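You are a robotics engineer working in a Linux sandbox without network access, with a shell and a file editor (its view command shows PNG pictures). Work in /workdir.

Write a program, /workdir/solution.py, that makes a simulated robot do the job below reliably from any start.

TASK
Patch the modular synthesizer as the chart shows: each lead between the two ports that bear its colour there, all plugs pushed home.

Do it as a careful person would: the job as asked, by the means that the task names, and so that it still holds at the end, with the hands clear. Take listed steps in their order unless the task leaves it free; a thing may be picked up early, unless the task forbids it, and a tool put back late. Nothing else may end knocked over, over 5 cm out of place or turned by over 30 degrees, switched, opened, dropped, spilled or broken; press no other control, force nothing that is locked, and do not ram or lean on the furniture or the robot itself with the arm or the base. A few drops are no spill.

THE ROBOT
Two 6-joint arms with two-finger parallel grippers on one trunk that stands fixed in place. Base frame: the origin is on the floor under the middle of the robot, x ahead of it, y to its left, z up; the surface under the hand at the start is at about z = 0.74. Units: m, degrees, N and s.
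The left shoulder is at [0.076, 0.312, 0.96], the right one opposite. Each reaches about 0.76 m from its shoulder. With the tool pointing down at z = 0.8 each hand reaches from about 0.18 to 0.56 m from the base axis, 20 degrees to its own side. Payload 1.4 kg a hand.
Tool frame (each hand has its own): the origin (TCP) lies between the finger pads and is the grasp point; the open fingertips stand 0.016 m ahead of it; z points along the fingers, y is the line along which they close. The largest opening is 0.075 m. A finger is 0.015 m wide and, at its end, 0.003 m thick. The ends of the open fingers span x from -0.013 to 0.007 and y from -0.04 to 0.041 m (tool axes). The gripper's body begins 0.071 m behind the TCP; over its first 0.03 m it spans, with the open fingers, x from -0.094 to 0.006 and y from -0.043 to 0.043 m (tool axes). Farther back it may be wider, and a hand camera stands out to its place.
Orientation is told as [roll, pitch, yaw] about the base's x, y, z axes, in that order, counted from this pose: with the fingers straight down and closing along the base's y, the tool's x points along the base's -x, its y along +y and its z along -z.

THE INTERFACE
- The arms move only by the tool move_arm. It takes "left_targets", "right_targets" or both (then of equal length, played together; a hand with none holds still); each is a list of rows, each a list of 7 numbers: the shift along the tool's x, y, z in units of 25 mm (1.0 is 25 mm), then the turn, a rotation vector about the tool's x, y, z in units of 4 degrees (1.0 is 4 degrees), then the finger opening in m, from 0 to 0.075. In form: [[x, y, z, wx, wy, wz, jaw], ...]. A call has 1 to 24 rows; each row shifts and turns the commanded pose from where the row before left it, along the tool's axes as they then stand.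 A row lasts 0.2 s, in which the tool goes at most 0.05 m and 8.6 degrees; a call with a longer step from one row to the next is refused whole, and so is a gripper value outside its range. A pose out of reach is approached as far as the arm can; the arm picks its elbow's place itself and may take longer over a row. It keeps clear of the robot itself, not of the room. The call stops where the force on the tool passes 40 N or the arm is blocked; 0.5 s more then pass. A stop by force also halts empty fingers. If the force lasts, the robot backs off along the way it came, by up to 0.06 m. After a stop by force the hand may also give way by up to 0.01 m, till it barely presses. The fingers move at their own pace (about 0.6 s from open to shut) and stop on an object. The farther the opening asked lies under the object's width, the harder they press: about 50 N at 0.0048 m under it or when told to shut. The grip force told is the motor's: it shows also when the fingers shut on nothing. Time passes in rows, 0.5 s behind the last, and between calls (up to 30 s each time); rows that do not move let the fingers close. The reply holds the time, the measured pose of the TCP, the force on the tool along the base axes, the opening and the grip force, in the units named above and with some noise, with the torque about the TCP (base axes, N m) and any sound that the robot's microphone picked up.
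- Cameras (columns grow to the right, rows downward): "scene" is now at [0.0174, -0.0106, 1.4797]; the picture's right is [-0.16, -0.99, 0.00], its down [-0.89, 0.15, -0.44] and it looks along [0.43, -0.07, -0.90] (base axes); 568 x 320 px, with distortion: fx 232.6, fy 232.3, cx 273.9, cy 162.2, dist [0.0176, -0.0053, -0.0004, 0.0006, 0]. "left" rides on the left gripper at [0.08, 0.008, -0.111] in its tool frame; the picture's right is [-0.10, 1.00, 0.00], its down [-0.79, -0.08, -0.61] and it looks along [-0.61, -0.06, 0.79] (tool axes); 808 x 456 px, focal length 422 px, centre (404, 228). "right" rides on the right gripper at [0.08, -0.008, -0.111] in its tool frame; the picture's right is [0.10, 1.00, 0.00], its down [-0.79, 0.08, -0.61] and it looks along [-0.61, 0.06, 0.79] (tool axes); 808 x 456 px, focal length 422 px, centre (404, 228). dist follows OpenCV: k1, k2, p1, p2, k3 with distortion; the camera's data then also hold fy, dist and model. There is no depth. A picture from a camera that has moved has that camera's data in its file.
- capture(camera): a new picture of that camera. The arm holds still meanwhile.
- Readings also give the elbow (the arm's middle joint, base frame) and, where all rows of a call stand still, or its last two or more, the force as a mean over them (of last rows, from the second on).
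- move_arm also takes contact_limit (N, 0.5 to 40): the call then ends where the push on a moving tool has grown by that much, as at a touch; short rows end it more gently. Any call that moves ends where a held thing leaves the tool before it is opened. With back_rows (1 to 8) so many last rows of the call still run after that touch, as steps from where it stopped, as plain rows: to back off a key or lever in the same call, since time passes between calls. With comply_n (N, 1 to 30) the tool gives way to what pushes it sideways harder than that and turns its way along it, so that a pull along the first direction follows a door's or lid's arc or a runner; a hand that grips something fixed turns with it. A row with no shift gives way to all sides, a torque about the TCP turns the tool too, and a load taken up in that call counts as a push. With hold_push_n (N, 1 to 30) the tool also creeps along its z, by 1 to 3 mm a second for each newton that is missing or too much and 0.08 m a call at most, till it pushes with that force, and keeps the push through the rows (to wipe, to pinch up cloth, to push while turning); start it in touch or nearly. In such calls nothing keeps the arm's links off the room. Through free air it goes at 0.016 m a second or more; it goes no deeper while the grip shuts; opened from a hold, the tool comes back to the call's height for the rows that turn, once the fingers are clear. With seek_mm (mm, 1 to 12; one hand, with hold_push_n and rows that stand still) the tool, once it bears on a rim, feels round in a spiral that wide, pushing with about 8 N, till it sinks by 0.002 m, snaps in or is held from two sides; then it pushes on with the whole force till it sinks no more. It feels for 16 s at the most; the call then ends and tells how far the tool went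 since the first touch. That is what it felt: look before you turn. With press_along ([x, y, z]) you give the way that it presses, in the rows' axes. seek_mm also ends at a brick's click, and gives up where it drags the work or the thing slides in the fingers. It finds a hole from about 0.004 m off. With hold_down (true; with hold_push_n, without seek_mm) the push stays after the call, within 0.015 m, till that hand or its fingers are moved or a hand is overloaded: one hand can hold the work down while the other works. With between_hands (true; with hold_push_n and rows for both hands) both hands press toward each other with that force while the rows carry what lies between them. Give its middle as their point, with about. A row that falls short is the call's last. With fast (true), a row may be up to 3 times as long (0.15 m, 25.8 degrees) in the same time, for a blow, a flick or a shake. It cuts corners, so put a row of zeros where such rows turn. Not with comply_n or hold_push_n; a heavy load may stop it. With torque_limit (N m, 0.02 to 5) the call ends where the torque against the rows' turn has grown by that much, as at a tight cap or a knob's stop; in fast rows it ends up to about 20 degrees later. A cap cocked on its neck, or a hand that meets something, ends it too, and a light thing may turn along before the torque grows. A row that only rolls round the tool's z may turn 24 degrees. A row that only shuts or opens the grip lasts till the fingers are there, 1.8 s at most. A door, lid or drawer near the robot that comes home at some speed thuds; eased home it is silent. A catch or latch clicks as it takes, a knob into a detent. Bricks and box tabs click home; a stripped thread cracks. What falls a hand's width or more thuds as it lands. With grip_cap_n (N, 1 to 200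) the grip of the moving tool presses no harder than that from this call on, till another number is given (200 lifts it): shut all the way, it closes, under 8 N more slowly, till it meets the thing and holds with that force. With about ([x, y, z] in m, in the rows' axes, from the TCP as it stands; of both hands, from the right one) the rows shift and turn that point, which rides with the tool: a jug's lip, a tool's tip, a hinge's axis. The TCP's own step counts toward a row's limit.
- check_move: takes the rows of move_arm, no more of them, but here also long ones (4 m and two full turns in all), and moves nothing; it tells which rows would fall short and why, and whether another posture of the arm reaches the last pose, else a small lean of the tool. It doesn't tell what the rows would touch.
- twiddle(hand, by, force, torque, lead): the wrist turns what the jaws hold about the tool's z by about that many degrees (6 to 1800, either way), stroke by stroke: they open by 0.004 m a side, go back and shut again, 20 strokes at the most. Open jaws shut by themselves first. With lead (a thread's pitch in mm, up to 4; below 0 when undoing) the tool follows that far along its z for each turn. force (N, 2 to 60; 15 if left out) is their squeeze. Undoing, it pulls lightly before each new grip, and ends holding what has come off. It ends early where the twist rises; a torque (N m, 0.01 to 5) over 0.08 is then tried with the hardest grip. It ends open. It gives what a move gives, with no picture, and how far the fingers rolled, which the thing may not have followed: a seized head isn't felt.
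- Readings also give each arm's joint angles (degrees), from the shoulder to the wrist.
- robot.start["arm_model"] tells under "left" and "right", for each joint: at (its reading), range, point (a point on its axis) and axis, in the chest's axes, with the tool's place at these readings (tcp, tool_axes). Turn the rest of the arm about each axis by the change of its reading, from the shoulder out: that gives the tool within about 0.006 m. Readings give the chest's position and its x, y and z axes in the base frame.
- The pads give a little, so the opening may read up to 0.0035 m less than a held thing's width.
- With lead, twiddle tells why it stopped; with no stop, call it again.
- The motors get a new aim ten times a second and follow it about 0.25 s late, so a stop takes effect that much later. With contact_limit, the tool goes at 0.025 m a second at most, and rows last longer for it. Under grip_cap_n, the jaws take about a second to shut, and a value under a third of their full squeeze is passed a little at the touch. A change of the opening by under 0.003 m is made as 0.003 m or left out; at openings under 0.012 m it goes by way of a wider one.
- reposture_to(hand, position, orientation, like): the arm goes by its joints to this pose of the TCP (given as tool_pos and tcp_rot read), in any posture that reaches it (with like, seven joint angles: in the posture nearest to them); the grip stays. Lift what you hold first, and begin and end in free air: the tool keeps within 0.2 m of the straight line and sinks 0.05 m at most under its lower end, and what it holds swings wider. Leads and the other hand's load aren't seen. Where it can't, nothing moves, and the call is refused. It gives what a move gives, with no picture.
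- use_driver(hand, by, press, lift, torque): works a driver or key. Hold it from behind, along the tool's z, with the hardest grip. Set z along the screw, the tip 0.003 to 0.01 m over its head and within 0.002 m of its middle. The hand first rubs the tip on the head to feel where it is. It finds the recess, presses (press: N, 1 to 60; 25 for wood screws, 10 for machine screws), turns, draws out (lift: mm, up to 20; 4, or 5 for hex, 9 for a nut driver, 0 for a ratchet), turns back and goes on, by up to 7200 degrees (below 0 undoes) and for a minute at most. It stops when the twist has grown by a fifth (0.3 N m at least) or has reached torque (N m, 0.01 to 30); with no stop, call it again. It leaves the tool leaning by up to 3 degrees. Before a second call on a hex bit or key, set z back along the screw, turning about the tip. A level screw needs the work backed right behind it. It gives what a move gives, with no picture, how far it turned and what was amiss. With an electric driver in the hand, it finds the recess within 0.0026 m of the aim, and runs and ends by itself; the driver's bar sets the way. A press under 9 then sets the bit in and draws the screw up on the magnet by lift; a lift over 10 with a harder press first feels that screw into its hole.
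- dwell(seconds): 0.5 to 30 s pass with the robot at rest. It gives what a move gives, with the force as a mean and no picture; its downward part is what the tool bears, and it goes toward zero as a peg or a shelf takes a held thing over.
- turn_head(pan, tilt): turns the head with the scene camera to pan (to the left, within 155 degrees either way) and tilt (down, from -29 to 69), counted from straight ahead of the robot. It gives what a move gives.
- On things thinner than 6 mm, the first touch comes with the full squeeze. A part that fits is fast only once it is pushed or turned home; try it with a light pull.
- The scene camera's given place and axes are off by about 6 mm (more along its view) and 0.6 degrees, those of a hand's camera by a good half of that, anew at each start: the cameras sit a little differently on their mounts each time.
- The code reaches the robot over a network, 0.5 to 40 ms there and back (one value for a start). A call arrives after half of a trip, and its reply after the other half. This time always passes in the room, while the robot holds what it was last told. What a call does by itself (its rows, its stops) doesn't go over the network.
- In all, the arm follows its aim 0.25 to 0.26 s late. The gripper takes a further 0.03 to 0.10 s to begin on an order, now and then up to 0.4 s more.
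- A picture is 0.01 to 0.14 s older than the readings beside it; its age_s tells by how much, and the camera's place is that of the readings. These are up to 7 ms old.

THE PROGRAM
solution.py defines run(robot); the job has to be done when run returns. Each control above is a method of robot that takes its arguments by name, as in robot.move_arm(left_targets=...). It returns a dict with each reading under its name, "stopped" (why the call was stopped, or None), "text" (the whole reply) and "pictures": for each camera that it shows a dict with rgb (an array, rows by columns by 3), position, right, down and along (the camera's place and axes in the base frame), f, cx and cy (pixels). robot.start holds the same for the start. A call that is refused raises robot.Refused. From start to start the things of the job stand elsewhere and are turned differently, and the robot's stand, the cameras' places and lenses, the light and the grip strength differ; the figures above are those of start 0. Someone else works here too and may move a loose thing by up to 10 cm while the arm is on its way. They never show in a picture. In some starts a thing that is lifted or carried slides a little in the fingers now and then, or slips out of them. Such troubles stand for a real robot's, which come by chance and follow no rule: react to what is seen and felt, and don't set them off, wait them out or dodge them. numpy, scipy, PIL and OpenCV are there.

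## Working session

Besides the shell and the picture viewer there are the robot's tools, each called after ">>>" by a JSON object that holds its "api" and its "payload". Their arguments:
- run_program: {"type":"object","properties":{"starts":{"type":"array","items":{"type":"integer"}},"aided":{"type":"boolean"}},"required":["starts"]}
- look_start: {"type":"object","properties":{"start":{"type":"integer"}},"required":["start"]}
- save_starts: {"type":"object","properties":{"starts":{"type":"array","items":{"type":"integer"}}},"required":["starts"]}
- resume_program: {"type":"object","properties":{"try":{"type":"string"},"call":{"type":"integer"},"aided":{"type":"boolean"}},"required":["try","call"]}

Start 0 reads:
time: 0.0
left_tool_pos: [0.2437, 0.4761, 1.0229]
left_tcp_rot: [0.5, 0.1, 0.3]
left_ft_force: [0.4, 0.1, -0.9]
left_torque: [0.02, -0.02, 0.02]
left_gripper_width: 0.075
left_gripper_force: 0.1
left_joint angles: [-37.5, 3.9, 0.0, 90.8, 85.1, 90.4, -37.2]
left_elbow: [0.09, 0.323, 1.223]
right_tool_pos: [0.2605, -0.0812, 1.0215]
right_tcp_rot: [0.3, 0.0, 0.2]
right_ft_force: [-0.6, 0.0, 0.0]
right_torque: [-0.02, 0.0, 0.01]
right_gripper_width: 0.075
right_gripper_force: 0.0
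right_joint angles: [41.7, 12.9, 0.0, 80.6, 86.3, 89.8, 41.5]
right_elbow: [0.119, -0.2472, 1.2171]
chest position: [0.0, 0.0001, 0.9599]
chest axes: [[1.0, 0.0, 0.0], [0.0, 1.0, 0.0], [0.0, 0.0, 1.0]]
head pan, tilt: [-9.5, 64.1]
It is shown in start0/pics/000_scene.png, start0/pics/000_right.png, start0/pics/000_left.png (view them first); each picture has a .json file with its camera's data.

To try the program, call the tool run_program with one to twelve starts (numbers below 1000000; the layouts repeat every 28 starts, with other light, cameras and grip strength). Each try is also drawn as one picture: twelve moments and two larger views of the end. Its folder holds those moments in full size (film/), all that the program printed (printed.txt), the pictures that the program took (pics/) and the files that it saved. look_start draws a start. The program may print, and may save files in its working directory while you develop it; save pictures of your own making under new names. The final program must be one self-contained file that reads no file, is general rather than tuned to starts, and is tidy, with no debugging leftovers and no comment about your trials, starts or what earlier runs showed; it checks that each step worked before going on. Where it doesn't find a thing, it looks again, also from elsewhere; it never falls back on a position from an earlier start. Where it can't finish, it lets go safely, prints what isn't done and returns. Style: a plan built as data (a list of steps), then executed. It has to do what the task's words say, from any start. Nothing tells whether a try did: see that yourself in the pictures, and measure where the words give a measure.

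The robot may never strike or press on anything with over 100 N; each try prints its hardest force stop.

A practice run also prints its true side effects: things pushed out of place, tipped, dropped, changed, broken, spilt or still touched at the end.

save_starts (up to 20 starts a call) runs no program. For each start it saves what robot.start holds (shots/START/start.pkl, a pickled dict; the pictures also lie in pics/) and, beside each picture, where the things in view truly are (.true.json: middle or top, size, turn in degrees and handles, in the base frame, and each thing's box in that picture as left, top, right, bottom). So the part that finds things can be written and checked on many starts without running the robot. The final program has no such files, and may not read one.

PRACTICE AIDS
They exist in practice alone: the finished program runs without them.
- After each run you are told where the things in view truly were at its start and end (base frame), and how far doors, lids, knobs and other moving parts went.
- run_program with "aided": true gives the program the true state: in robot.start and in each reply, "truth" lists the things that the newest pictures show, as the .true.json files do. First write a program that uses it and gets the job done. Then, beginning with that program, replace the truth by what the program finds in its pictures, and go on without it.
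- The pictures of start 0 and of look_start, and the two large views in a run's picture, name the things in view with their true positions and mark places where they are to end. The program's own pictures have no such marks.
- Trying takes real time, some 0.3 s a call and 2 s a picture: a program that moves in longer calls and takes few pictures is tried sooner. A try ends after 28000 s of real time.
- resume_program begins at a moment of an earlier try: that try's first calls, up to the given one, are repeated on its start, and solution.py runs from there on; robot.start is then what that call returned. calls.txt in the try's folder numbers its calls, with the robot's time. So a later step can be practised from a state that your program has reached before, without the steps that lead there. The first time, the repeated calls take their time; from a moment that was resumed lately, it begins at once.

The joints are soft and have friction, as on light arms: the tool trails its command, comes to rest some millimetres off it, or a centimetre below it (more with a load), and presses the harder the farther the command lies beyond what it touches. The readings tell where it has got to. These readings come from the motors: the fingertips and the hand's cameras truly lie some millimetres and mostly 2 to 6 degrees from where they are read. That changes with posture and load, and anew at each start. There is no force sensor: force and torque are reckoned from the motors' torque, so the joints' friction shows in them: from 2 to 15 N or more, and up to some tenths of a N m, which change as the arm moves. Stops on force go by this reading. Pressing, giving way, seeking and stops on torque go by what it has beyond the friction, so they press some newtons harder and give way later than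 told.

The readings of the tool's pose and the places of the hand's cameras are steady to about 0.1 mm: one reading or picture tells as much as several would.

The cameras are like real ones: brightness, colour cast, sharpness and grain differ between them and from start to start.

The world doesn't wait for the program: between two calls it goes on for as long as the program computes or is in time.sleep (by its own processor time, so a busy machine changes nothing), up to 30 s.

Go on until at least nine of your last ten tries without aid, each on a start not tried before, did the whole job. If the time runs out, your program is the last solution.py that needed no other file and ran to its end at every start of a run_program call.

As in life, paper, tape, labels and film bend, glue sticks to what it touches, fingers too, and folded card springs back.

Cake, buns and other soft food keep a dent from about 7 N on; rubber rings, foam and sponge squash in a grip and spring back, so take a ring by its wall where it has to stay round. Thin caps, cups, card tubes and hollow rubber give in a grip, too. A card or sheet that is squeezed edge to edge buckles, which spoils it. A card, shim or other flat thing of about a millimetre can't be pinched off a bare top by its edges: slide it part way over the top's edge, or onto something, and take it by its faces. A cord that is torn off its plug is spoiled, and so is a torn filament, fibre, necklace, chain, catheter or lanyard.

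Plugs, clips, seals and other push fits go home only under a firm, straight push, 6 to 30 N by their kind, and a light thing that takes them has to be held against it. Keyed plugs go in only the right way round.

```bash
cd /workdir; ls -laR . | head -50; cat start0/pics/*.json; nproc; free -g; python3 -V; pip list 2>/dev/null
```

```text
.:
total 16
drwxr-xr-x  4 agent agent 4096 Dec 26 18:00 .
drwxr-xr-x 22 root  root  4096 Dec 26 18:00 ..
drwxr-xr-x  2 agent agent 4096 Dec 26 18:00 pics
drwxr-xr-x  3 agent agent 4096 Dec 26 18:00 start0

./pics:
total 8
drwxr-xr-x 2 agent agent 4096 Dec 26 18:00 .
drwxr-xr-x 4 agent agent 4096 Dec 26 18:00 ..

./start0:
total 12
drwxr-xr-x 3 agent agent 4096 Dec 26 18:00 .
drwxr-xr-x 4 agent agent 4096 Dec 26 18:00 ..
drwxr-xr-x 2 agent agent 4096 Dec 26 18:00 pics

./start0/pics:
total 1280
drwxr-xr-x 2 agent agent   4096 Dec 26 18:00 .
drwxr-xr-x 3 agent agent   4096 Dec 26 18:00 ..
-rw-r--r-- 1 agent agent    198 Jan  1  1970 000_left.json
-rw-r--r-- 1 agent agent 464880 Jan  1  1970 000_left.png
-rw-r--r-- 1 agent agent    198 Jan  1  1970 000_right.json
-rw-r--r-- 1 agent agent 533963 Jan  1  1970 000_right.png
-rw-r--r-- 1 agent agent    278 Jan  1  1970 000_scene.json
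-rw-r--r-- 1 agent agent 286396 Jan  1  1970 000_scene.png
{"position": [0.1631, 0.4821, 1.1344], "right": [0.0929, 0.9956, 0.0084], "down": [0.7891, -0.0788, 0.6092], "along": [0.6072, -0.0499, -0.793], "f": 422.0, "cx": 404.0, "cy": 228.0, "age_s": 0.027}{"position": [0.1799, -0.0898, 1.1327], "right": [-0.1018, 0.9948, 0.0058], "down": [0.7872, 0.0769, 0.6118], "along": [0.6081, 0.0669, -0.791], "f": 422.0, "cx": 404.0, "cy": 228.0, "age_s": 0.027}{"position": [0.0174, -0.0106, 1.4797], "right": [-0.1646, -0.9864, 0.0], "down": [-0.8874, 0.1481, -0.4365], "along": [0.4306, -0.0718, -0.8997], "f": 232.6, "cx": 273.9, "cy": 162.2, "fy": 232.3, "dist": [0.0176, -0.0053, -0.0004, 0.0006, 0], "model": "radial", "age_s": 0.05}2
               total        used        free      shared  buff/cache   available
Mem:               3           0           3           0           0           3
Swap:              0           0           0
Python 3.13.15
```

View /workdir/start0/pics/000_scene.png

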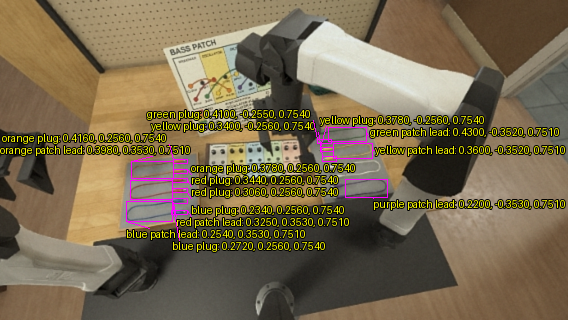

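View /workdir/start0/pics/000_right.png

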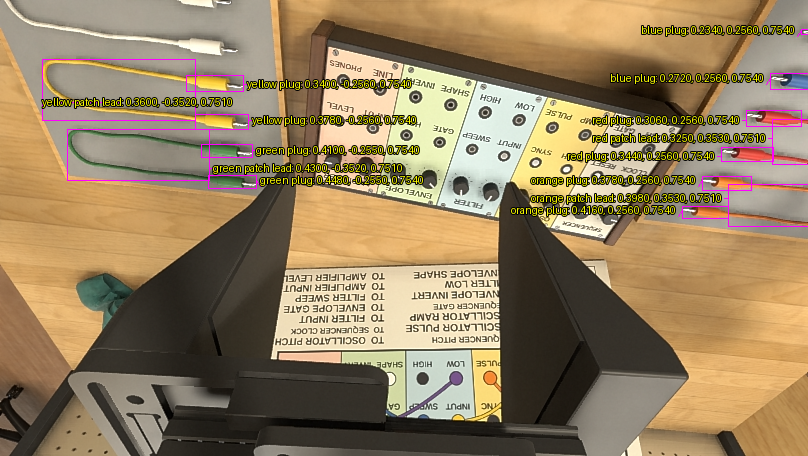

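View /workdir/start0/pics/000_left.png

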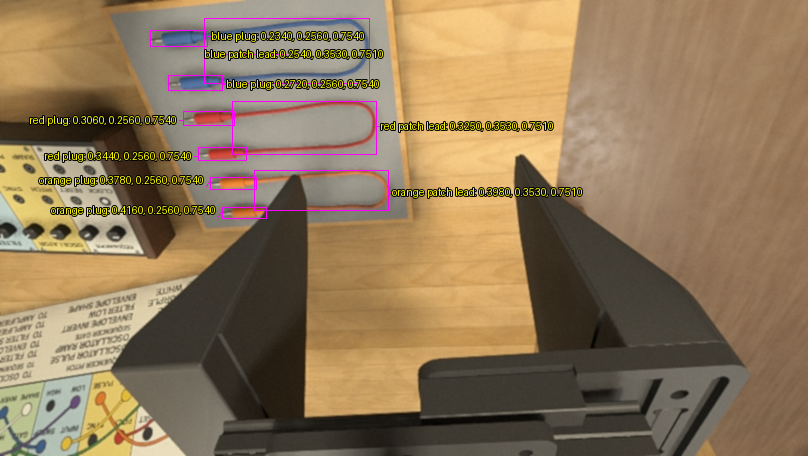

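>>> {"api": "save_starts", "payload": {"starts": [0,1,2,3,4,5,6,7,8,9,10,11,12,13]}}

```text
shots/0: start.pkl, pics/000_scene.true.json, pics/000_right.true.json, pics/000_left.true.json
shots/1: start.pkl, pics/000_scene.true.json, pics/000_right.true.json, pics/000_left.true.json
shots/2: start.pkl, pics/000_scene.true.json, pics/000_right.true.json, pics/000_left.true.json
shots/3: start.pkl, pics/000_scene.true.json, pics/000_right.true.json, pics/000_left.true.json
shots/4: start.pkl, pics/000_scene.true.json, pics/000_right.true.json, pics/000_left.true.json
shots/5: start.pkl, pics/000_scene.true.json, pics/000_right.true.json, pics/000_left.true.json
shots/6: start.pkl, pics/000_scene.true.json, pics/000_right.true.json, pics/000_left.true.json
shots/7: start.pkl, pics/000_scene.true.json, pics/000_right.true.json, pics/000_left.true.json
shots/8: start.pkl, pics/000_scene.true.json, pics/000_right.true.json, pics/000_left.true.json
shots/9: start.pkl, pics/000_scene.true.json, pics/000_right.true.json, pics/000_left.true.json
shots/10: start.pkl, pics/000_scene.true.json, pics/000_right.true.json, pics/000_left.true.json
shots/11: start.pkl, pics/000_scene.true.json, pics/000_right.true.json, pics/000_left.true.json
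shots/12: start.pkl, pics/000_scene.true.json, pics/000_right.true.json, pics/000_left.true.json
shots/13: start.pkl, pics/000_scene.true.json, pics/000_right.true.json, pics/000_left.true.json
```

>>> {"api": "look_start", "payload": {"start": 1}}

```text
time: 0.0
left_tool_pos: [0.3161, 0.1105, 0.9771]
left_tcp_rot: [0.1, -0.3, -0.3]
left_ft_force: [-0.2, 0.1, -0.3]
left_torque: [0.02, 0.01, 0.01]
left_gripper_width: 0.075
left_gripper_force: 0.1
left_joint angles: [32.4, 18.1, 0.0, 84.1, 77.6, 90.3, 32.2]
left_elbow: [0.146, 0.2449, 1.2111]
right_tool_pos: [0.2917, -0.1601, 0.9777]
right_tcp_rot: [0.1, 0.4, 0.2]
right_ft_force: [-0.4, -0.9, -0.1]
right_torque: [0.02, -0.02, 0.0]
right_gripper_width: 0.075
right_gripper_force: 0.1
right_joint angles: [26.8, 8.3, 0.0, 96.2, 75.8, 89.7, 26.6]
right_elbow: [0.1121, -0.2739, 1.221]
chest position: [-0.0, -0.0001, 0.9599]
chest axes: [[1.0, -0.0002, 0.0], [0.0002, 1.0, 0.0], [0.0, 0.0, 1.0]]
head pan, tilt: [-9.9, 64.2]
pictures: runs/002_start1/pics/000_scene.png, runs/002_start1/pics/000_right.png, runs/002_start1/pics/000_left.png
```

```bash
cd /workdir; ls -R shots/0 runs; cat shots/0/pics/*.true.json; python3 -c "
import pickle
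d=pickle.load(open('shots/0/start.pkl','rb'))
for k,v in d.items():
    if k=='pictures':
        for c,p in v.items(): print(c,{a:(b if a!='rgb' else b.shape) for a,b in p.items()})
    else: print(k,v)
"; python3 -c "
import numpy, scipy, cv2, PIL; print(numpy.__version__, scipy.__version__, cv2.__version__, PIL.__version__)
import matplotlib"
```

```text
runs:
002_start1

runs/002_start1:
pics

runs/002_start1/pics:
000_left.json
000_left.png
000_right.json
000_right.png
000_scene.json
000_scene.png

shots/0:
pics
start.pkl

shots/0/pics:
000_left.json
000_left.png
000_left.true.json
000_right.json
000_right.png
000_right.true.json
000_scene.json
000_scene.png
000_scene.true.json
{"time_s": 0.0, "things": [{"name": "red patch lead", "centre": [0.325, 0.353, 0.751], "corners": [[0.344, 0.279, 0.754], [0.339, 0.41, 0.751], [0.31, 0.412, 0.751], [0.306, 0.279, 0.754]], "top_z": 0.754, "box": [232, 101, 376, 154]}, {"name": "red plug", "centre": [0.306, 0.256, 0.754], "size": [0.011, 0.011, 0.05], "yaw": 31.0, "tilt": 90, "foot_top_z": [0.749, 0.76], "box": [183, 111, 234, 125]}, {"name": "red plug", "centre": [0.344, 0.256, 0.754], "size": [0.011, 0.011, 0.05], "yaw": 89.0, "tilt": 90, "foot_top_z": [0.749, 0.76], "box": [198, 147, 246, 160]}, {"name": "orange patch lead", "centre": [0.398, 0.353, 0.751], "corners": [[0.416, 0.279, 0.754], [0.415, 0.413, 0.751], [0.385, 0.415, 0.751], [0.378, 0.279, 0.754]], "top_z": 0.754, "box": [254, 170, 388, 210]}, {"name": "orange plug", "centre": [0.378, 0.256, 0.754], "size": [0.011, 0.011, 0.05], "yaw": 38.0, "tilt": 90, "foot_top_z": [0.749, 0.76], "box": [210, 177, 256, 189]}, {"name": "orange plug", "centre": [0.416, 0.256, 0.754], "size": [0.011, 0.011, 0.05], "yaw": 161.0, "tilt": 90, "foot_top_z": [0.749, 0.76], "box": [222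, 207, 266, 218]}, {"name": "yellow patch lead", "centre": [0.36, -0.352, 0.751], "corners": [[0.371, -0.412, 0.751], [0.378, -0.279, 0.754], [0.34, -0.279, 0.754], [0.345, -0.411, 0.751]], "top_z": 0.754}, {"name": "yellow plug", "centre": [0.34, -0.256, 0.754], "size": [0.011, 0.011, 0.05], "yaw": 92.0, "tilt": 90, "foot_top_z": [0.749, 0.76]}, {"name": "yellow plug", "centre": [0.378, -0.256, 0.754], "size": [0.011, 0.011, 0.05], "yaw": 144.0, "tilt": 90, "foot_top_z": [0.749, 0.76]}, {"name": "green patch lead", "centre": [0.43, -0.352, 0.751], "corners": [[0.443, -0.415, 0.751], [0.448, -0.278, 0.754], [0.41, -0.278, 0.754], [0.413, -0.413, 0.751]], "top_z": 0.754}, {"name": "green plug", "centre": [0.41, -0.255, 0.754], "size": [0.011, 0.011, 0.05], "yaw": 165.0, "tilt": 90, "foot_top_z": [0.749, 0.76]}, {"name": "green plug", "centre": [0.448, -0.255, 0.754], "size": [0.011, 0.011, 0.05], "yaw": 21.0, "tilt": 90, "foot_top_z": [0.749, 0.76]}, {"name": "blue patch lead", "centre": [0.254, 0.353, 0.751], "corners": [[0.272, 0.279, 0.754], [0.27, 0.412, 0.751], [0.237, 0.413, 0.751], [0.234, 0.279, 0.754]], "top_z": 0.754, "box": [204, 18, 369, 83]}, {"name": "blue plug", "centre": [0.234, 0.256, 0.754], "size": [0.011, 0.011, 0.05], "yaw": 37.0, "tilt": 90, "foot_top_z": [0.749, 0.76], "box": [150, 30, 207, 46]}, {"name": "blue plug", "centre": [0.272, 0.256, 0.754], "size": [0.011, 0.011, 0.05], "yaw": 50.0, "tilt": 90, "foot_top_z": [0.749, 0.76], "box": [168, 75, 222, 90]}, {"name": "purple patch lead", "centre": [0.22, -0.353, 0.751], "corners": [[0.231, -0.413, 0.751], [0.238, -0.28, 0.754], [0.2, -0.28, 0.754], [0.205, -0.412, 0.751]], "top_z": 0.754}]}{"time_s": 0.0, "things": [{"name": "red patch lead", "centre": [0.325, 0.353, 0.751], "corners": [[0.344, 0.279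, 0.754], [0.339, 0.41, 0.751], [0.31, 0.412, 0.751], [0.306, 0.279, 0.754]], "top_z": 0.754, "box": [772, 119, 808, 164]}, {"name": "red plug", "centre": [0.306, 0.256, 0.754], "size": [0.011, 0.011, 0.05], "yaw": 31.0, "tilt": 90, "foot_top_z": [0.749, 0.76], "box": [746, 110, 801, 126]}, {"name": "red plug", "centre": [0.344, 0.256, 0.754], "size": [0.011, 0.011, 0.05], "yaw": 89.0, "tilt": 90, "foot_top_z": [0.749, 0.76], "box": [721, 147, 773, 161]}, {"name": "orange patch lead", "centre": [0.398, 0.353, 0.751], "corners": [[0.416, 0.279, 0.754], [0.415, 0.413, 0.751], [0.385, 0.415, 0.751], [0.378, 0.279, 0.754]], "top_z": 0.754, "box": [728, 184, 808, 226]}, {"name": "orange plug", "centre": [0.378, 0.256, 0.754], "size": [0.011, 0.011, 0.05], "yaw": 38.0, "tilt": 90, "foot_top_z": [0.749, 0.76], "box": [702, 176, 751, 190]}, {"name": "orange plug", "centre": [0.416, 0.256, 0.754], "size": [0.011, 0.011, 0.05], "yaw": 161.0, "tilt": 90, "foot_top_z": [0.749, 0.76], "box": [682, 206, 728, 218]}, {"name": "yellow patch lead", "centre": [0.36, -0.352, 0.751], "corners": [[0.371, -0.412, 0.751], [0.378, -0.279, 0.754], [0.34, -0.279, 0.754], [0.345, -0.411, 0.751]], "top_z": 0.754, "box": [42, 59, 195, 120]}, {"name": "yellow plug", "centre": [0.34, -0.256, 0.754], "size": [0.011, 0.011, 0.05], "yaw": 92.0, "tilt": 90, "foot_top_z": [0.749, 0.76], "box": [186, 75, 243, 91]}, {"name": "yellow plug", "centre": [0.378, -0.256, 0.754], "size": [0.011, 0.011, 0.05], "yaw": 144.0, "tilt": 90, "foot_top_z": [0.749, 0.76], "box": [195, 114, 248, 129]}, {"name": "green patch lead", "centre": [0.43, -0.352, 0.751], "corners": [[0.443, -0.415, 0.751], [0.448, -0.278, 0.754], [0.41, -0.278, 0.754], [0.413, -0.413, 0.751]], "top_z": 0.754, "box": [67, 129, 209, 180]}, {"name": "green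 plug", "centre": [0.41, -0.255, 0.754], "size": [0.011, 0.011, 0.05], "yaw": 165.0, "tilt": 90, "foot_top_z": [0.749, 0.76], "box": [201, 144, 252, 157]}, {"name": "green plug", "centre": [0.448, -0.255, 0.754], "size": [0.011, 0.011, 0.05], "yaw": 21.0, "tilt": 90, "foot_top_z": [0.749, 0.76], "box": [208, 175, 256, 188]}, {"name": "blue patch lead", "centre": [0.254, 0.353, 0.751], "corners": [[0.272, 0.279, 0.754], [0.27, 0.412, 0.751], [0.237, 0.413, 0.751], [0.234, 0.279, 0.754]], "top_z": 0.754}, {"name": "blue plug", "centre": [0.234, 0.256, 0.754], "size": [0.011, 0.011, 0.05], "yaw": 37.0, "tilt": 90, "foot_top_z": [0.749, 0.76], "box": [801, 29, 808, 34]}, {"name": "blue plug", "centre": [0.272, 0.256, 0.754], "size": [0.011, 0.011, 0.05], "yaw": 50.0, "tilt": 90, "foot_top_z": [0.749, 0.76], "box": [770, 73, 808, 89]}, {"name": "purple patch lead", "centre": [0.22, -0.353, 0.751], "corners": [[0.231, -0.413, 0.751], [0.238, -0.28, 0.754], [0.2, -0.28, 0.754], [0.205, -0.412, 0.751]], "top_z": 0.754}]}{"time_s": 0.0, "things": [{"name": "red patch lead", "centre": [0.325, 0.353, 0.751], "corners": [[0.344, 0.279, 0.754], [0.339, 0.41, 0.751], [0.31, 0.412, 0.751], [0.306, 0.279, 0.754]], "top_z": 0.754, "box": [130, 180, 172, 199]}, {"name": "red plug", "centre": [0.306, 0.256, 0.754], "size": [0.011, 0.011, 0.05], "yaw": 31.0, "tilt": 90, "foot_top_z": [0.749, 0.76], "box": [172, 188, 187, 192]}, {"name": "red plug", "centre": [0.344, 0.256, 0.754], "size": [0.011, 0.011, 0.05], "yaw": 89.0, "tilt": 90, "foot_top_z": [0.749, 0.76], "box": [172, 178, 187, 182]}, {"name": "orange patch lead", "centre": [0.398, 0.353, 0.751], "corners": [[0.416, 0.279, 0.754], [0.415, 0.413, 0.751], [0.385, 0.415, 0.751], [0.378, 0.279, 0.754]], "top_z": 0.754, "box": [131, 161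, 173, 178]}, {"name": "orange plug", "centre": [0.378, 0.256, 0.754], "size": [0.011, 0.011, 0.05], "yaw": 38.0, "tilt": 90, "foot_top_z": [0.749, 0.76], "box": [173, 169, 187, 173]}, {"name": "orange plug", "centre": [0.416, 0.256, 0.754], "size": [0.011, 0.011, 0.05], "yaw": 161.0, "tilt": 90, "foot_top_z": [0.749, 0.76], "box": [173, 159, 187, 163]}, {"name": "yellow patch lead", "centre": [0.36, -0.352, 0.751], "corners": [[0.371, -0.412, 0.751], [0.378, -0.279, 0.754], [0.34, -0.279, 0.754], [0.345, -0.411, 0.751]], "top_z": 0.754, "box": [333, 143, 372, 158]}, {"name": "yellow plug", "centre": [0.34, -0.256, 0.754], "size": [0.011, 0.011, 0.05], "yaw": 92.0, "tilt": 90, "foot_top_z": [0.749, 0.76], "box": [322, 156, 336, 161]}, {"name": "yellow plug", "centre": [0.378, -0.256, 0.754], "size": [0.011, 0.011, 0.05], "yaw": 144.0, "tilt": 90, "foot_top_z": [0.749, 0.76], "box": [320, 147, 333, 151]}, {"name": "green patch lead", "centre": [0.43, -0.352, 0.751], "corners": [[0.443, -0.415, 0.751], [0.448, -0.278, 0.754], [0.41, -0.278, 0.754], [0.413, -0.413, 0.751]], "top_z": 0.754, "box": [328, 127, 366, 141]}, {"name": "green plug", "centre": [0.41, -0.255, 0.754], "size": [0.011, 0.011, 0.05], "yaw": 165.0, "tilt": 90, "foot_top_z": [0.749, 0.76], "box": [317, 139, 331, 143]}, {"name": "green plug", "centre": [0.448, -0.255, 0.754], "size": [0.011, 0.011, 0.05], "yaw": 21.0, "tilt": 90, "foot_top_z": [0.749, 0.76]}, {"name": "blue patch lead", "centre": [0.254, 0.353, 0.751], "corners": [[0.272, 0.279, 0.754], [0.27, 0.412, 0.751], [0.237, 0.413, 0.751], [0.234, 0.279, 0.754]], "top_z": 0.754, "box": [126, 201, 172, 221]}, {"name": "blue plug", "centre": [0.234, 0.256, 0.754], "size": [0.011, 0.011, 0.05], "yaw": 37.0, "tilt": 90, "foot_top_z": [0.749, 0.76], "box":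 [171, 210, 187, 214]}, {"name": "blue plug", "centre": [0.272, 0.256, 0.754], "size": [0.011, 0.011, 0.05], "yaw": 50.0, "tilt": 90, "foot_top_z": [0.749, 0.76], "box": [172, 198, 187, 203]}, {"name": "purple patch lead", "centre": [0.22, -0.353, 0.751], "corners": [[0.231, -0.413, 0.751], [0.238, -0.28, 0.754], [0.2, -0.28, 0.754], [0.205, -0.412, 0.751]], "top_z": 0.754, "box": [345, 179, 387, 197]}]}stopped None
text time: 0.0
left_tool_pos: [0.2437, 0.4761, 1.0229]
left_tcp_rot: [0.5, 0.1, 0.3]
left_ft_force: [0.4, 0.1, -0.9]
left_torque: [0.02, -0.02, 0.02]
left_gripper_width: 0.075
left_gripper_force: 0.1
left_joint angles: [-37.5, 3.9, 0.0, 90.8, 85.1, 90.4, -37.2]
left_elbow: [0.09, 0.323, 1.223]
right_tool_pos: [0.2605, -0.0812, 1.0215]
right_tcp_rot: [0.3, 0.0, 0.2]
right_ft_force: [-0.6, 0.0, 0.0]
right_torque: [-0.02, 0.0, 0.01]
right_gripper_width: 0.075
right_gripper_force: 0.0
right_joint angles: [41.7, 12.9, 0.0, 80.6, 86.3, 89.8, 41.5]
right_elbow: [0.119, -0.2472, 1.2171]
chest position: [0.0, 0.0001, 0.9599]
chest axes: [[1.0, 0.0, 0.0], [0.0, 1.0, 0.0], [0.0, 0.0, 1.0]]
head pan, tilt: [-9.5, 64.1]
time 0.0
left_tool_pos [0.2437, 0.4761, 1.0229]
left_tcp_rot [0.5, 0.1, 0.3]
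left_ft_force [0.4, 0.1, -0.9]
left_torque [0.02, -0.02, 0.02]
left_gripper_width 0.075
left_gripper_force 0.1
left_joint angles [-37.5, 3.9, 0.0, 90.8, 85.1, 90.4, -37.2]
left_elbow [0.09, 0.323, 1.223]
right_tool_pos [0.2605, -0.0812, 1.0215]
right_tcp_rot [0.3, 0.0, 0.2]
right_ft_force [-0.6, 0.0, 0.0]
right_torque [-0.02, 0.0, 0.01]
right_gripper_width 0.075
right_gripper_force 0.0
right_joint angles [41.7, 12.9, 0.0, 80.6, 86.3, 89.8, 41.5]
right_elbow [0.119, -0.2472, 1.2171]
chest position [0.0, 0.0001, 0.9599]
chest axes [[1.0, 0.0, 0.0], [0.0, 1.0, 0.0], [0.0, 0.0, 1.0]]
head pan, tilt [-9.5, 64.1]
scene {'position': array([ 0.0174, -0.0106,  1.4797]), 'right': array([-0.1646, -0.9864,  0.    ]), 'down': array([-0.8874,  0.1481, -0.4365]), 'along': array([ 0.4306, -0.0718, -0.8997]), 'f': 232.6, 'cx': 273.9, 'cy': 162.2, 'fy': 232.3, 'dist': array([ 0.0176, -0.0053, -0.0004,  0.0006,  0.    ]), 'model': 'radial', 'age_s': 0.05, 'rgb': (320, 568, 3)}
right {'position': array([ 0.1799, -0.0898,  1.1327]), 'right': array([-0.1018,  0.9948,  0.0058]), 'down': array([0.7872, 0.0769, 0.6118]), 'along': array([ 0.6081,  0.0669, -0.791 ]), 'f': 422.0, 'cx': 404.0, 'cy': 228.0, 'age_s': 0.027, 'rgb': (456, 808, 3)}
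left {'position': array([0.1631, 0.4821, 1.1344]), 'right': array([0.0929, 0.9956, 0.0084]), 'down': array([ 0.7891, -0.0788,  0.6092]), 'along': array([ 0.6072, -0.0499, -0.793 ]), 'f': 422.0, 'cx': 404.0, 'cy': 228.0, 'age_s': 0.027, 'rgb': (456, 808, 3)}
arm_model {'left': {'at': [-37.49, 3.88, 0.0, 90.83, 85.08, 90.44, -37.24], 'range': [[-148.0, 173.0], [-88.0, 118.0], [0.0, 0.0], [2.0, 175.0], [-88.0, 88.0], [2.0, 178.0], [-118.0, 118.0]], 'point': [[0.06, 0.3, -0.0409], [0.0759, 0.3122, 0.0], [0.0759, 0.3122, 0.0], [0.0901, 0.323, 0.2634], [0.2877, 0.4747, 0.3031], [0.3192, 0.4989, 0.2292], [0.2878, 0.4751, 0.1938]], 'axis': [[0.0, 0.0, -1.0], [-0.6087, 0.7934, 0.0], [0.0, 0.0, 0.0], [-0.6087, 0.7934, 0.0], [-0.6087, 0.7934, 0.0], [0.7934, 0.6087, 0.0037], [0.0017, -0.0083, 1.0]], 'slides': [False, False, False, False, False, False, False], 'tcp': [0.2436, 0.476, 0.0629], 'tool_axes': [[-1.0, -0.0044, 0.0017], [-0.0044, 1.0, 0.0083], [-0.0017, 0.0083, -1.0]]}, 'right': {'at': [41.7, 12.95, 0.0, 80.6, 86.25, 89.76, 41.49], 'range': [[-148.0, 173.0], [-88.0, 118.0], [0.0, 0.0], [2.0, 175.0], [-88.0, 88.0], [2.0, 178.0], [-118.0, 118.0]], 'point': [[0.06, -0.3, -0.0409], [0.0749, -0.2867, 0.0], [0.0749, -0.2867, 0.0], [0.1191, -0.2473, 0.2573], [0.3044, -0.0822, 0.302], [0.3341, -0.0557, 0.2282], [0.3046, -0.0818, 0.1927]], 'axis': [[0.0, 0.0, 1.0], [-0.6653, 0.7466, 0.0], [0.0, 0.0, 0.0], [-0.6653, 0.7466, 0.0], [-0.6653, 0.7466, 0.0], [-0.7466, -0.6653, -0.0035], [-0.0002, 0.0055, -1.0]], 'slides': [False, False, False, False, False, False, False], 'tcp': [0.2606, -0.0813, 0.0617], 'tool_axes': [[-1.0, -0.0037, 0.0001], [-0.0037, 1.0, 0.0055], [-0.0002, 0.0055, -1.0]]}}
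2.3.5 1.16.1 4.12.0 12.3.0Traceback (most recent call last):
  File "<string>", line 3, in <module>
    import matplotlib
ModuleNotFoundError: No module named 'matplotlib'
```

View /workdir/runs/002_start1/pics/000_scene.png

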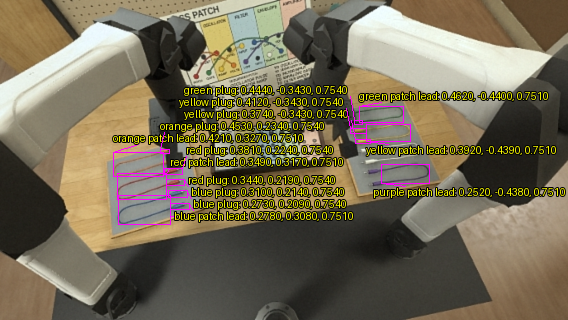

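```bash
cd /workdir; mkdir -p view; cat > mont.py <<'E'
import sys, cv2, numpy as np
def mont(files, cols, out, scale=1.0):
    ims=[cv2.imread(f) for f in files]
    h=max(i.shape[0] for i in ims); w=max(i.shape[1] for i in ims)
    rows=(len(ims)+cols-1)//cols
    M=np.zeros((rows*h,cols*w,3),np.uint8)
    for k,i in enumerate(ims):
        M[k//cols*h:k//cols*h+i.shape[0],k%cols*w:k%cols*w+i.shape[1]]=i
        cv2.putText(M,'/'.join(files[k].split('/')[-3::2]),(k%cols*w+4,k//cols*h+16),0,0.5,(0,255,255),1)
    if scale!=1: M=cv2.resize(M,None,fx=scale,fy=scale,interpolation=cv2.INTER_AREA if scale<1 else cv2.INTER_CUBIC)
    cv2.imwrite(out,M)
if __name__=='__main__':
    mont(sys.argv[4:],int(sys.argv[2]),sys.argv[1],float(sys.argv[3]))
E
python3 mont.py view/a.png 3 1 shots/{0,1,2,3,4,5,6,7,8,9,10,11}/pics/000_scene.png
python3 -c "
import cv2
i=cv2.imread('shots/0/pics/000_right.png'); cv2.imwrite('view/b.png',cv2.resize(i[::-1,::-1],None,fx=2,fy=2,interpolation=cv2.INTER_CUBIC))"
```

```text
(no output)
```

View /workdir/view/a.png

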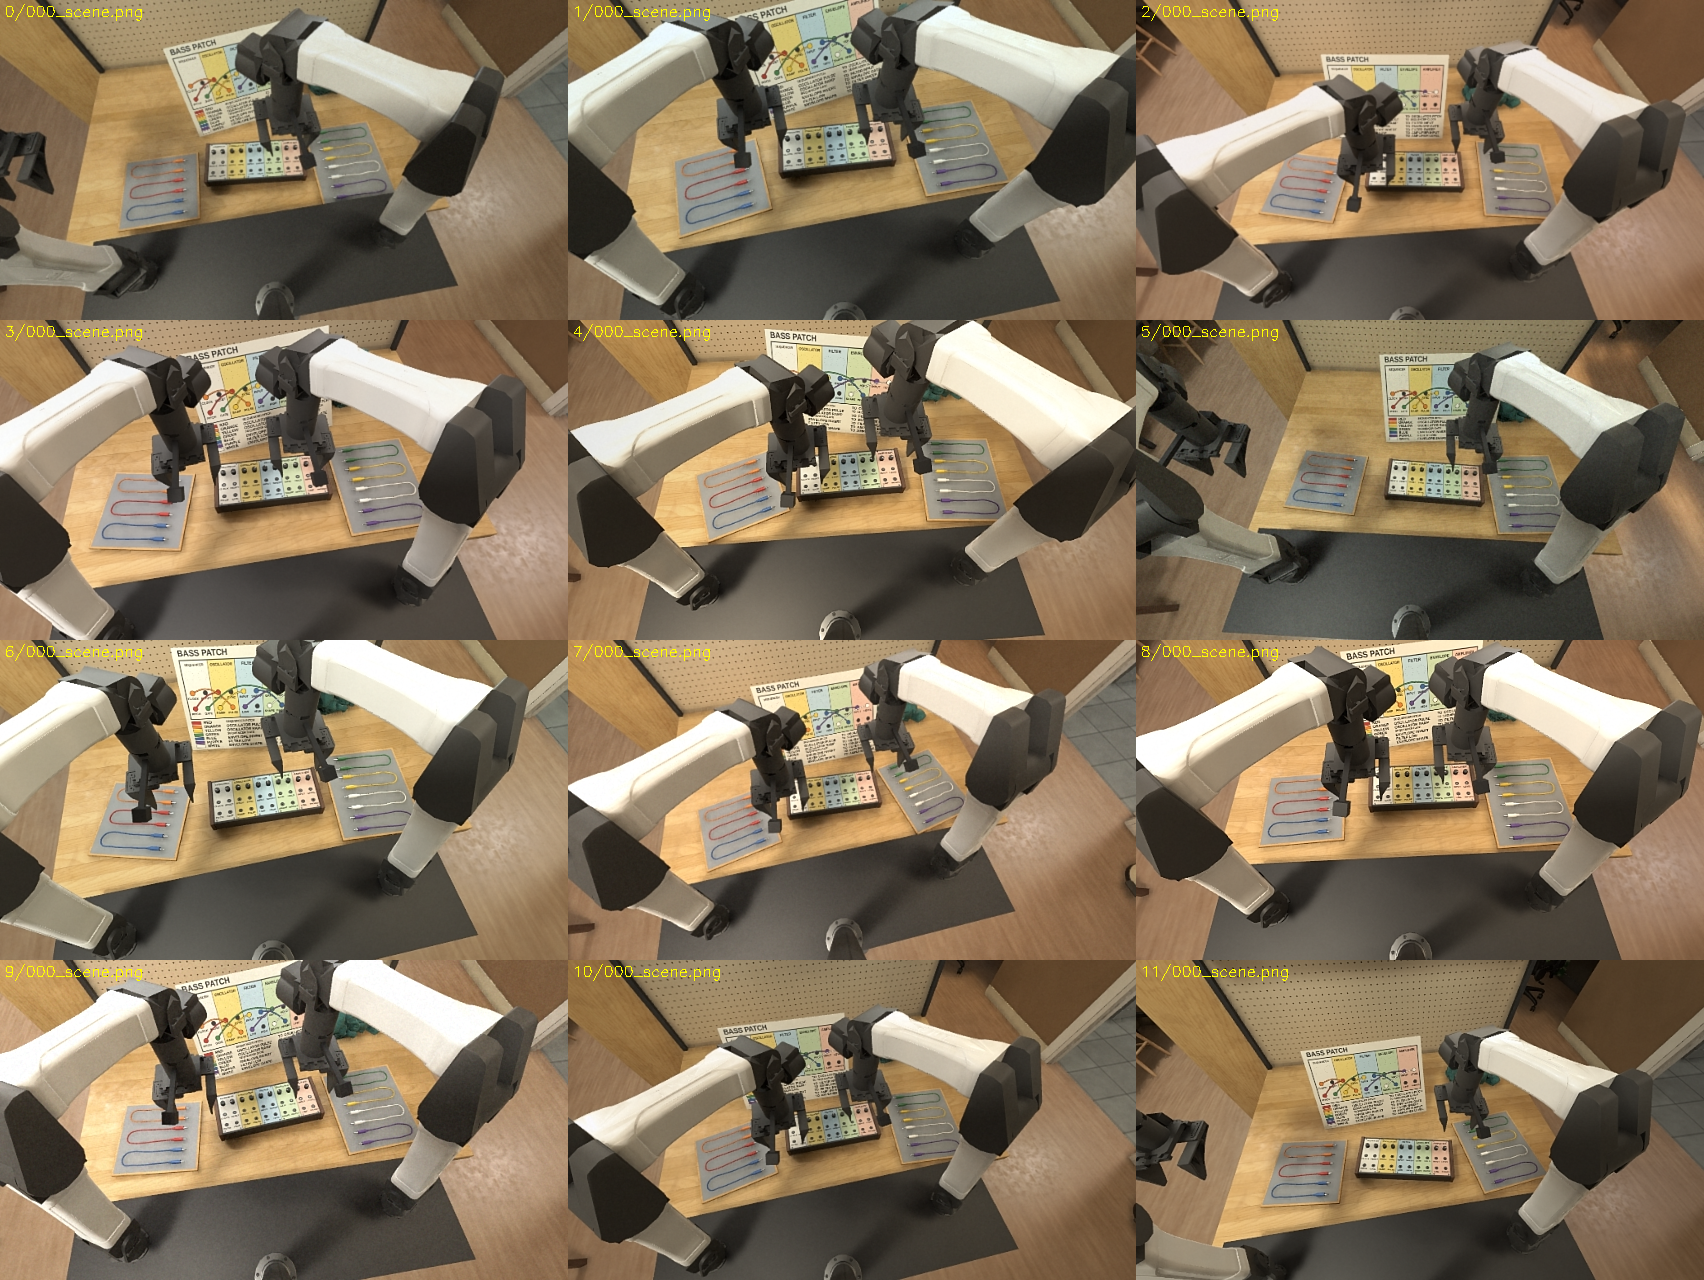

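View /workdir/view/b.png

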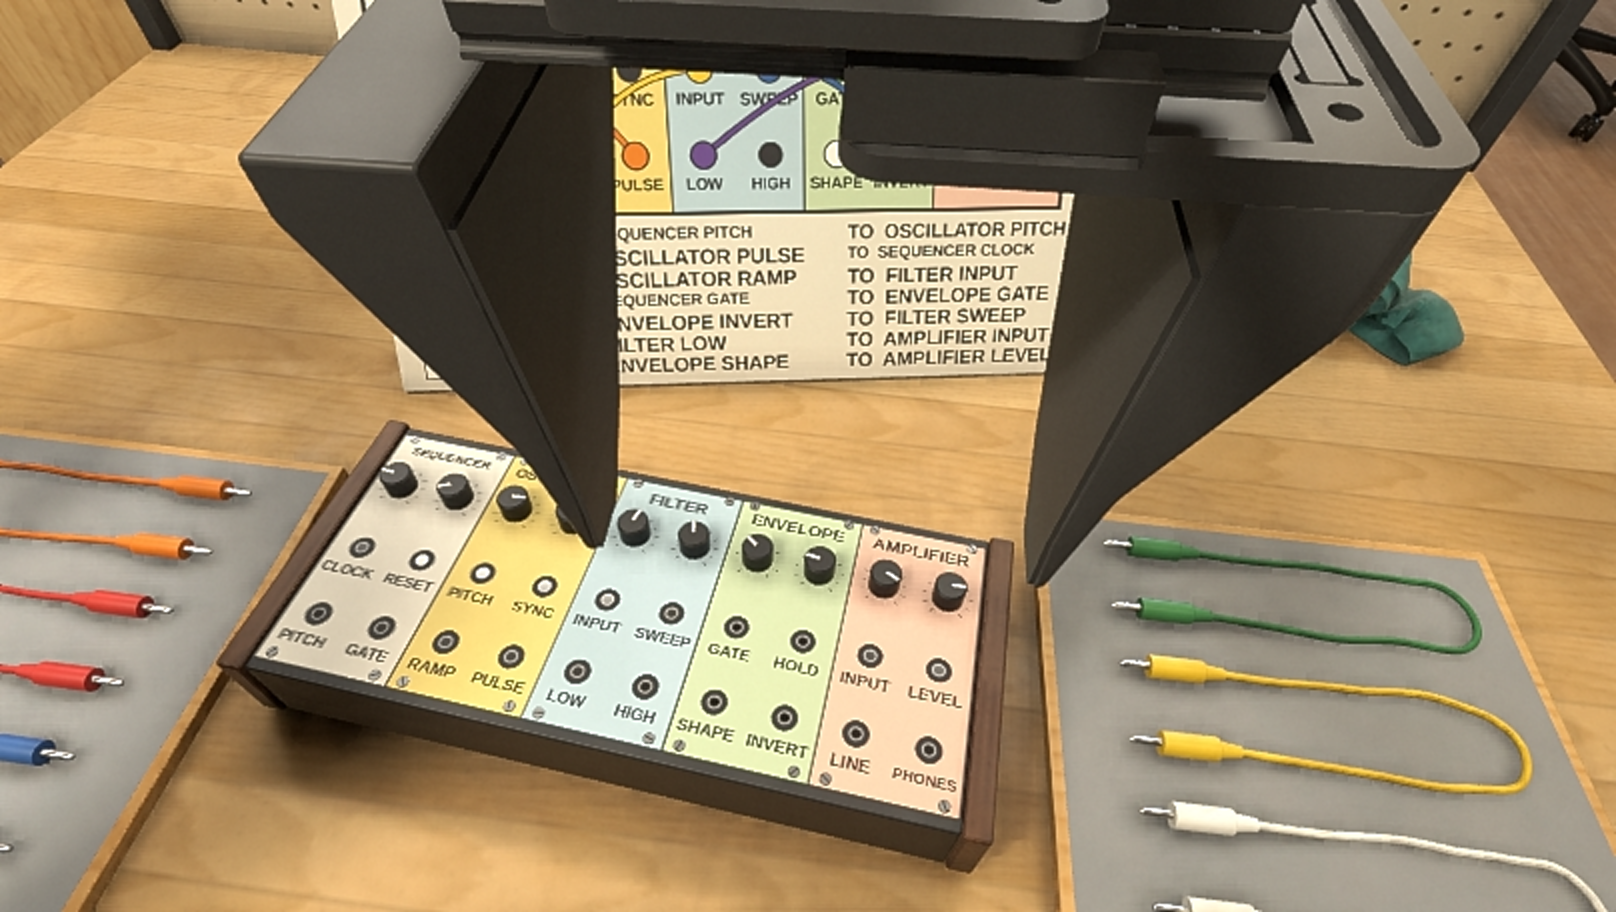

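>>> {"api": "save_starts", "payload": {"starts": [14,15,16,17,18,19,20,21,22,23,24,25,26,27]}}

```text
shots/14: start.pkl, pics/000_scene.true.json, pics/000_right.true.json, pics/000_left.true.json
shots/15: start.pkl, pics/000_scene.true.json, pics/000_right.true.json, pics/000_left.true.json
shots/16: start.pkl, pics/000_scene.true.json, pics/000_right.true.json, pics/000_left.true.json
shots/17: start.pkl, pics/000_scene.true.json, pics/000_right.true.json, pics/000_left.true.json
shots/18: start.pkl, pics/000_scene.true.json, pics/000_right.true.json, pics/000_left.true.json
shots/19: start.pkl, pics/000_scene.true.json, pics/000_right.true.json, pics/000_left.true.json
shots/20: start.pkl, pics/000_scene.true.json, pics/000_right.true.json, pics/000_left.true.json
shots/21: start.pkl, pics/000_scene.true.json, pics/000_right.true.json, pics/000_left.true.json
shots/22: start.pkl, pics/000_scene.true.json, pics/000_right.true.json, pics/000_left.true.json
shots/23: start.pkl, pics/000_scene.true.json, pics/000_right.true.json, pics/000_left.true.json
shots/24: start.pkl, pics/000_scene.true.json, pics/000_right.true.json, pics/000_left.true.json
shots/25: start.pkl, pics/000_scene.true.json, pics/000_right.true.json, pics/000_left.true.json
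shots/26: start.pkl, pics/000_scene.true.json, pics/000_right.true.json, pics/000_left.true.json
shots/27: start.pkl, pics/000_scene.true.json, pics/000_right.true.json, pics/000_left.true.json
```

```bash
cd /workdir; python3 -c "
import cv2, numpy as np
ims=[]
for s in range(12):
    i=cv2.imread(f'shots/{s}/pics/000_right.png')[::-1,::-1]; ims.append(i)
M=np.vstack([np.hstack(ims[k:k+3]) for k in range(0,12,3)])
cv2.imwrite('view/a.png',cv2.resize(M,None,fx=.8,fy=.8,interpolation=cv2.INTER_AREA))
"
```

```text
(no output)
```

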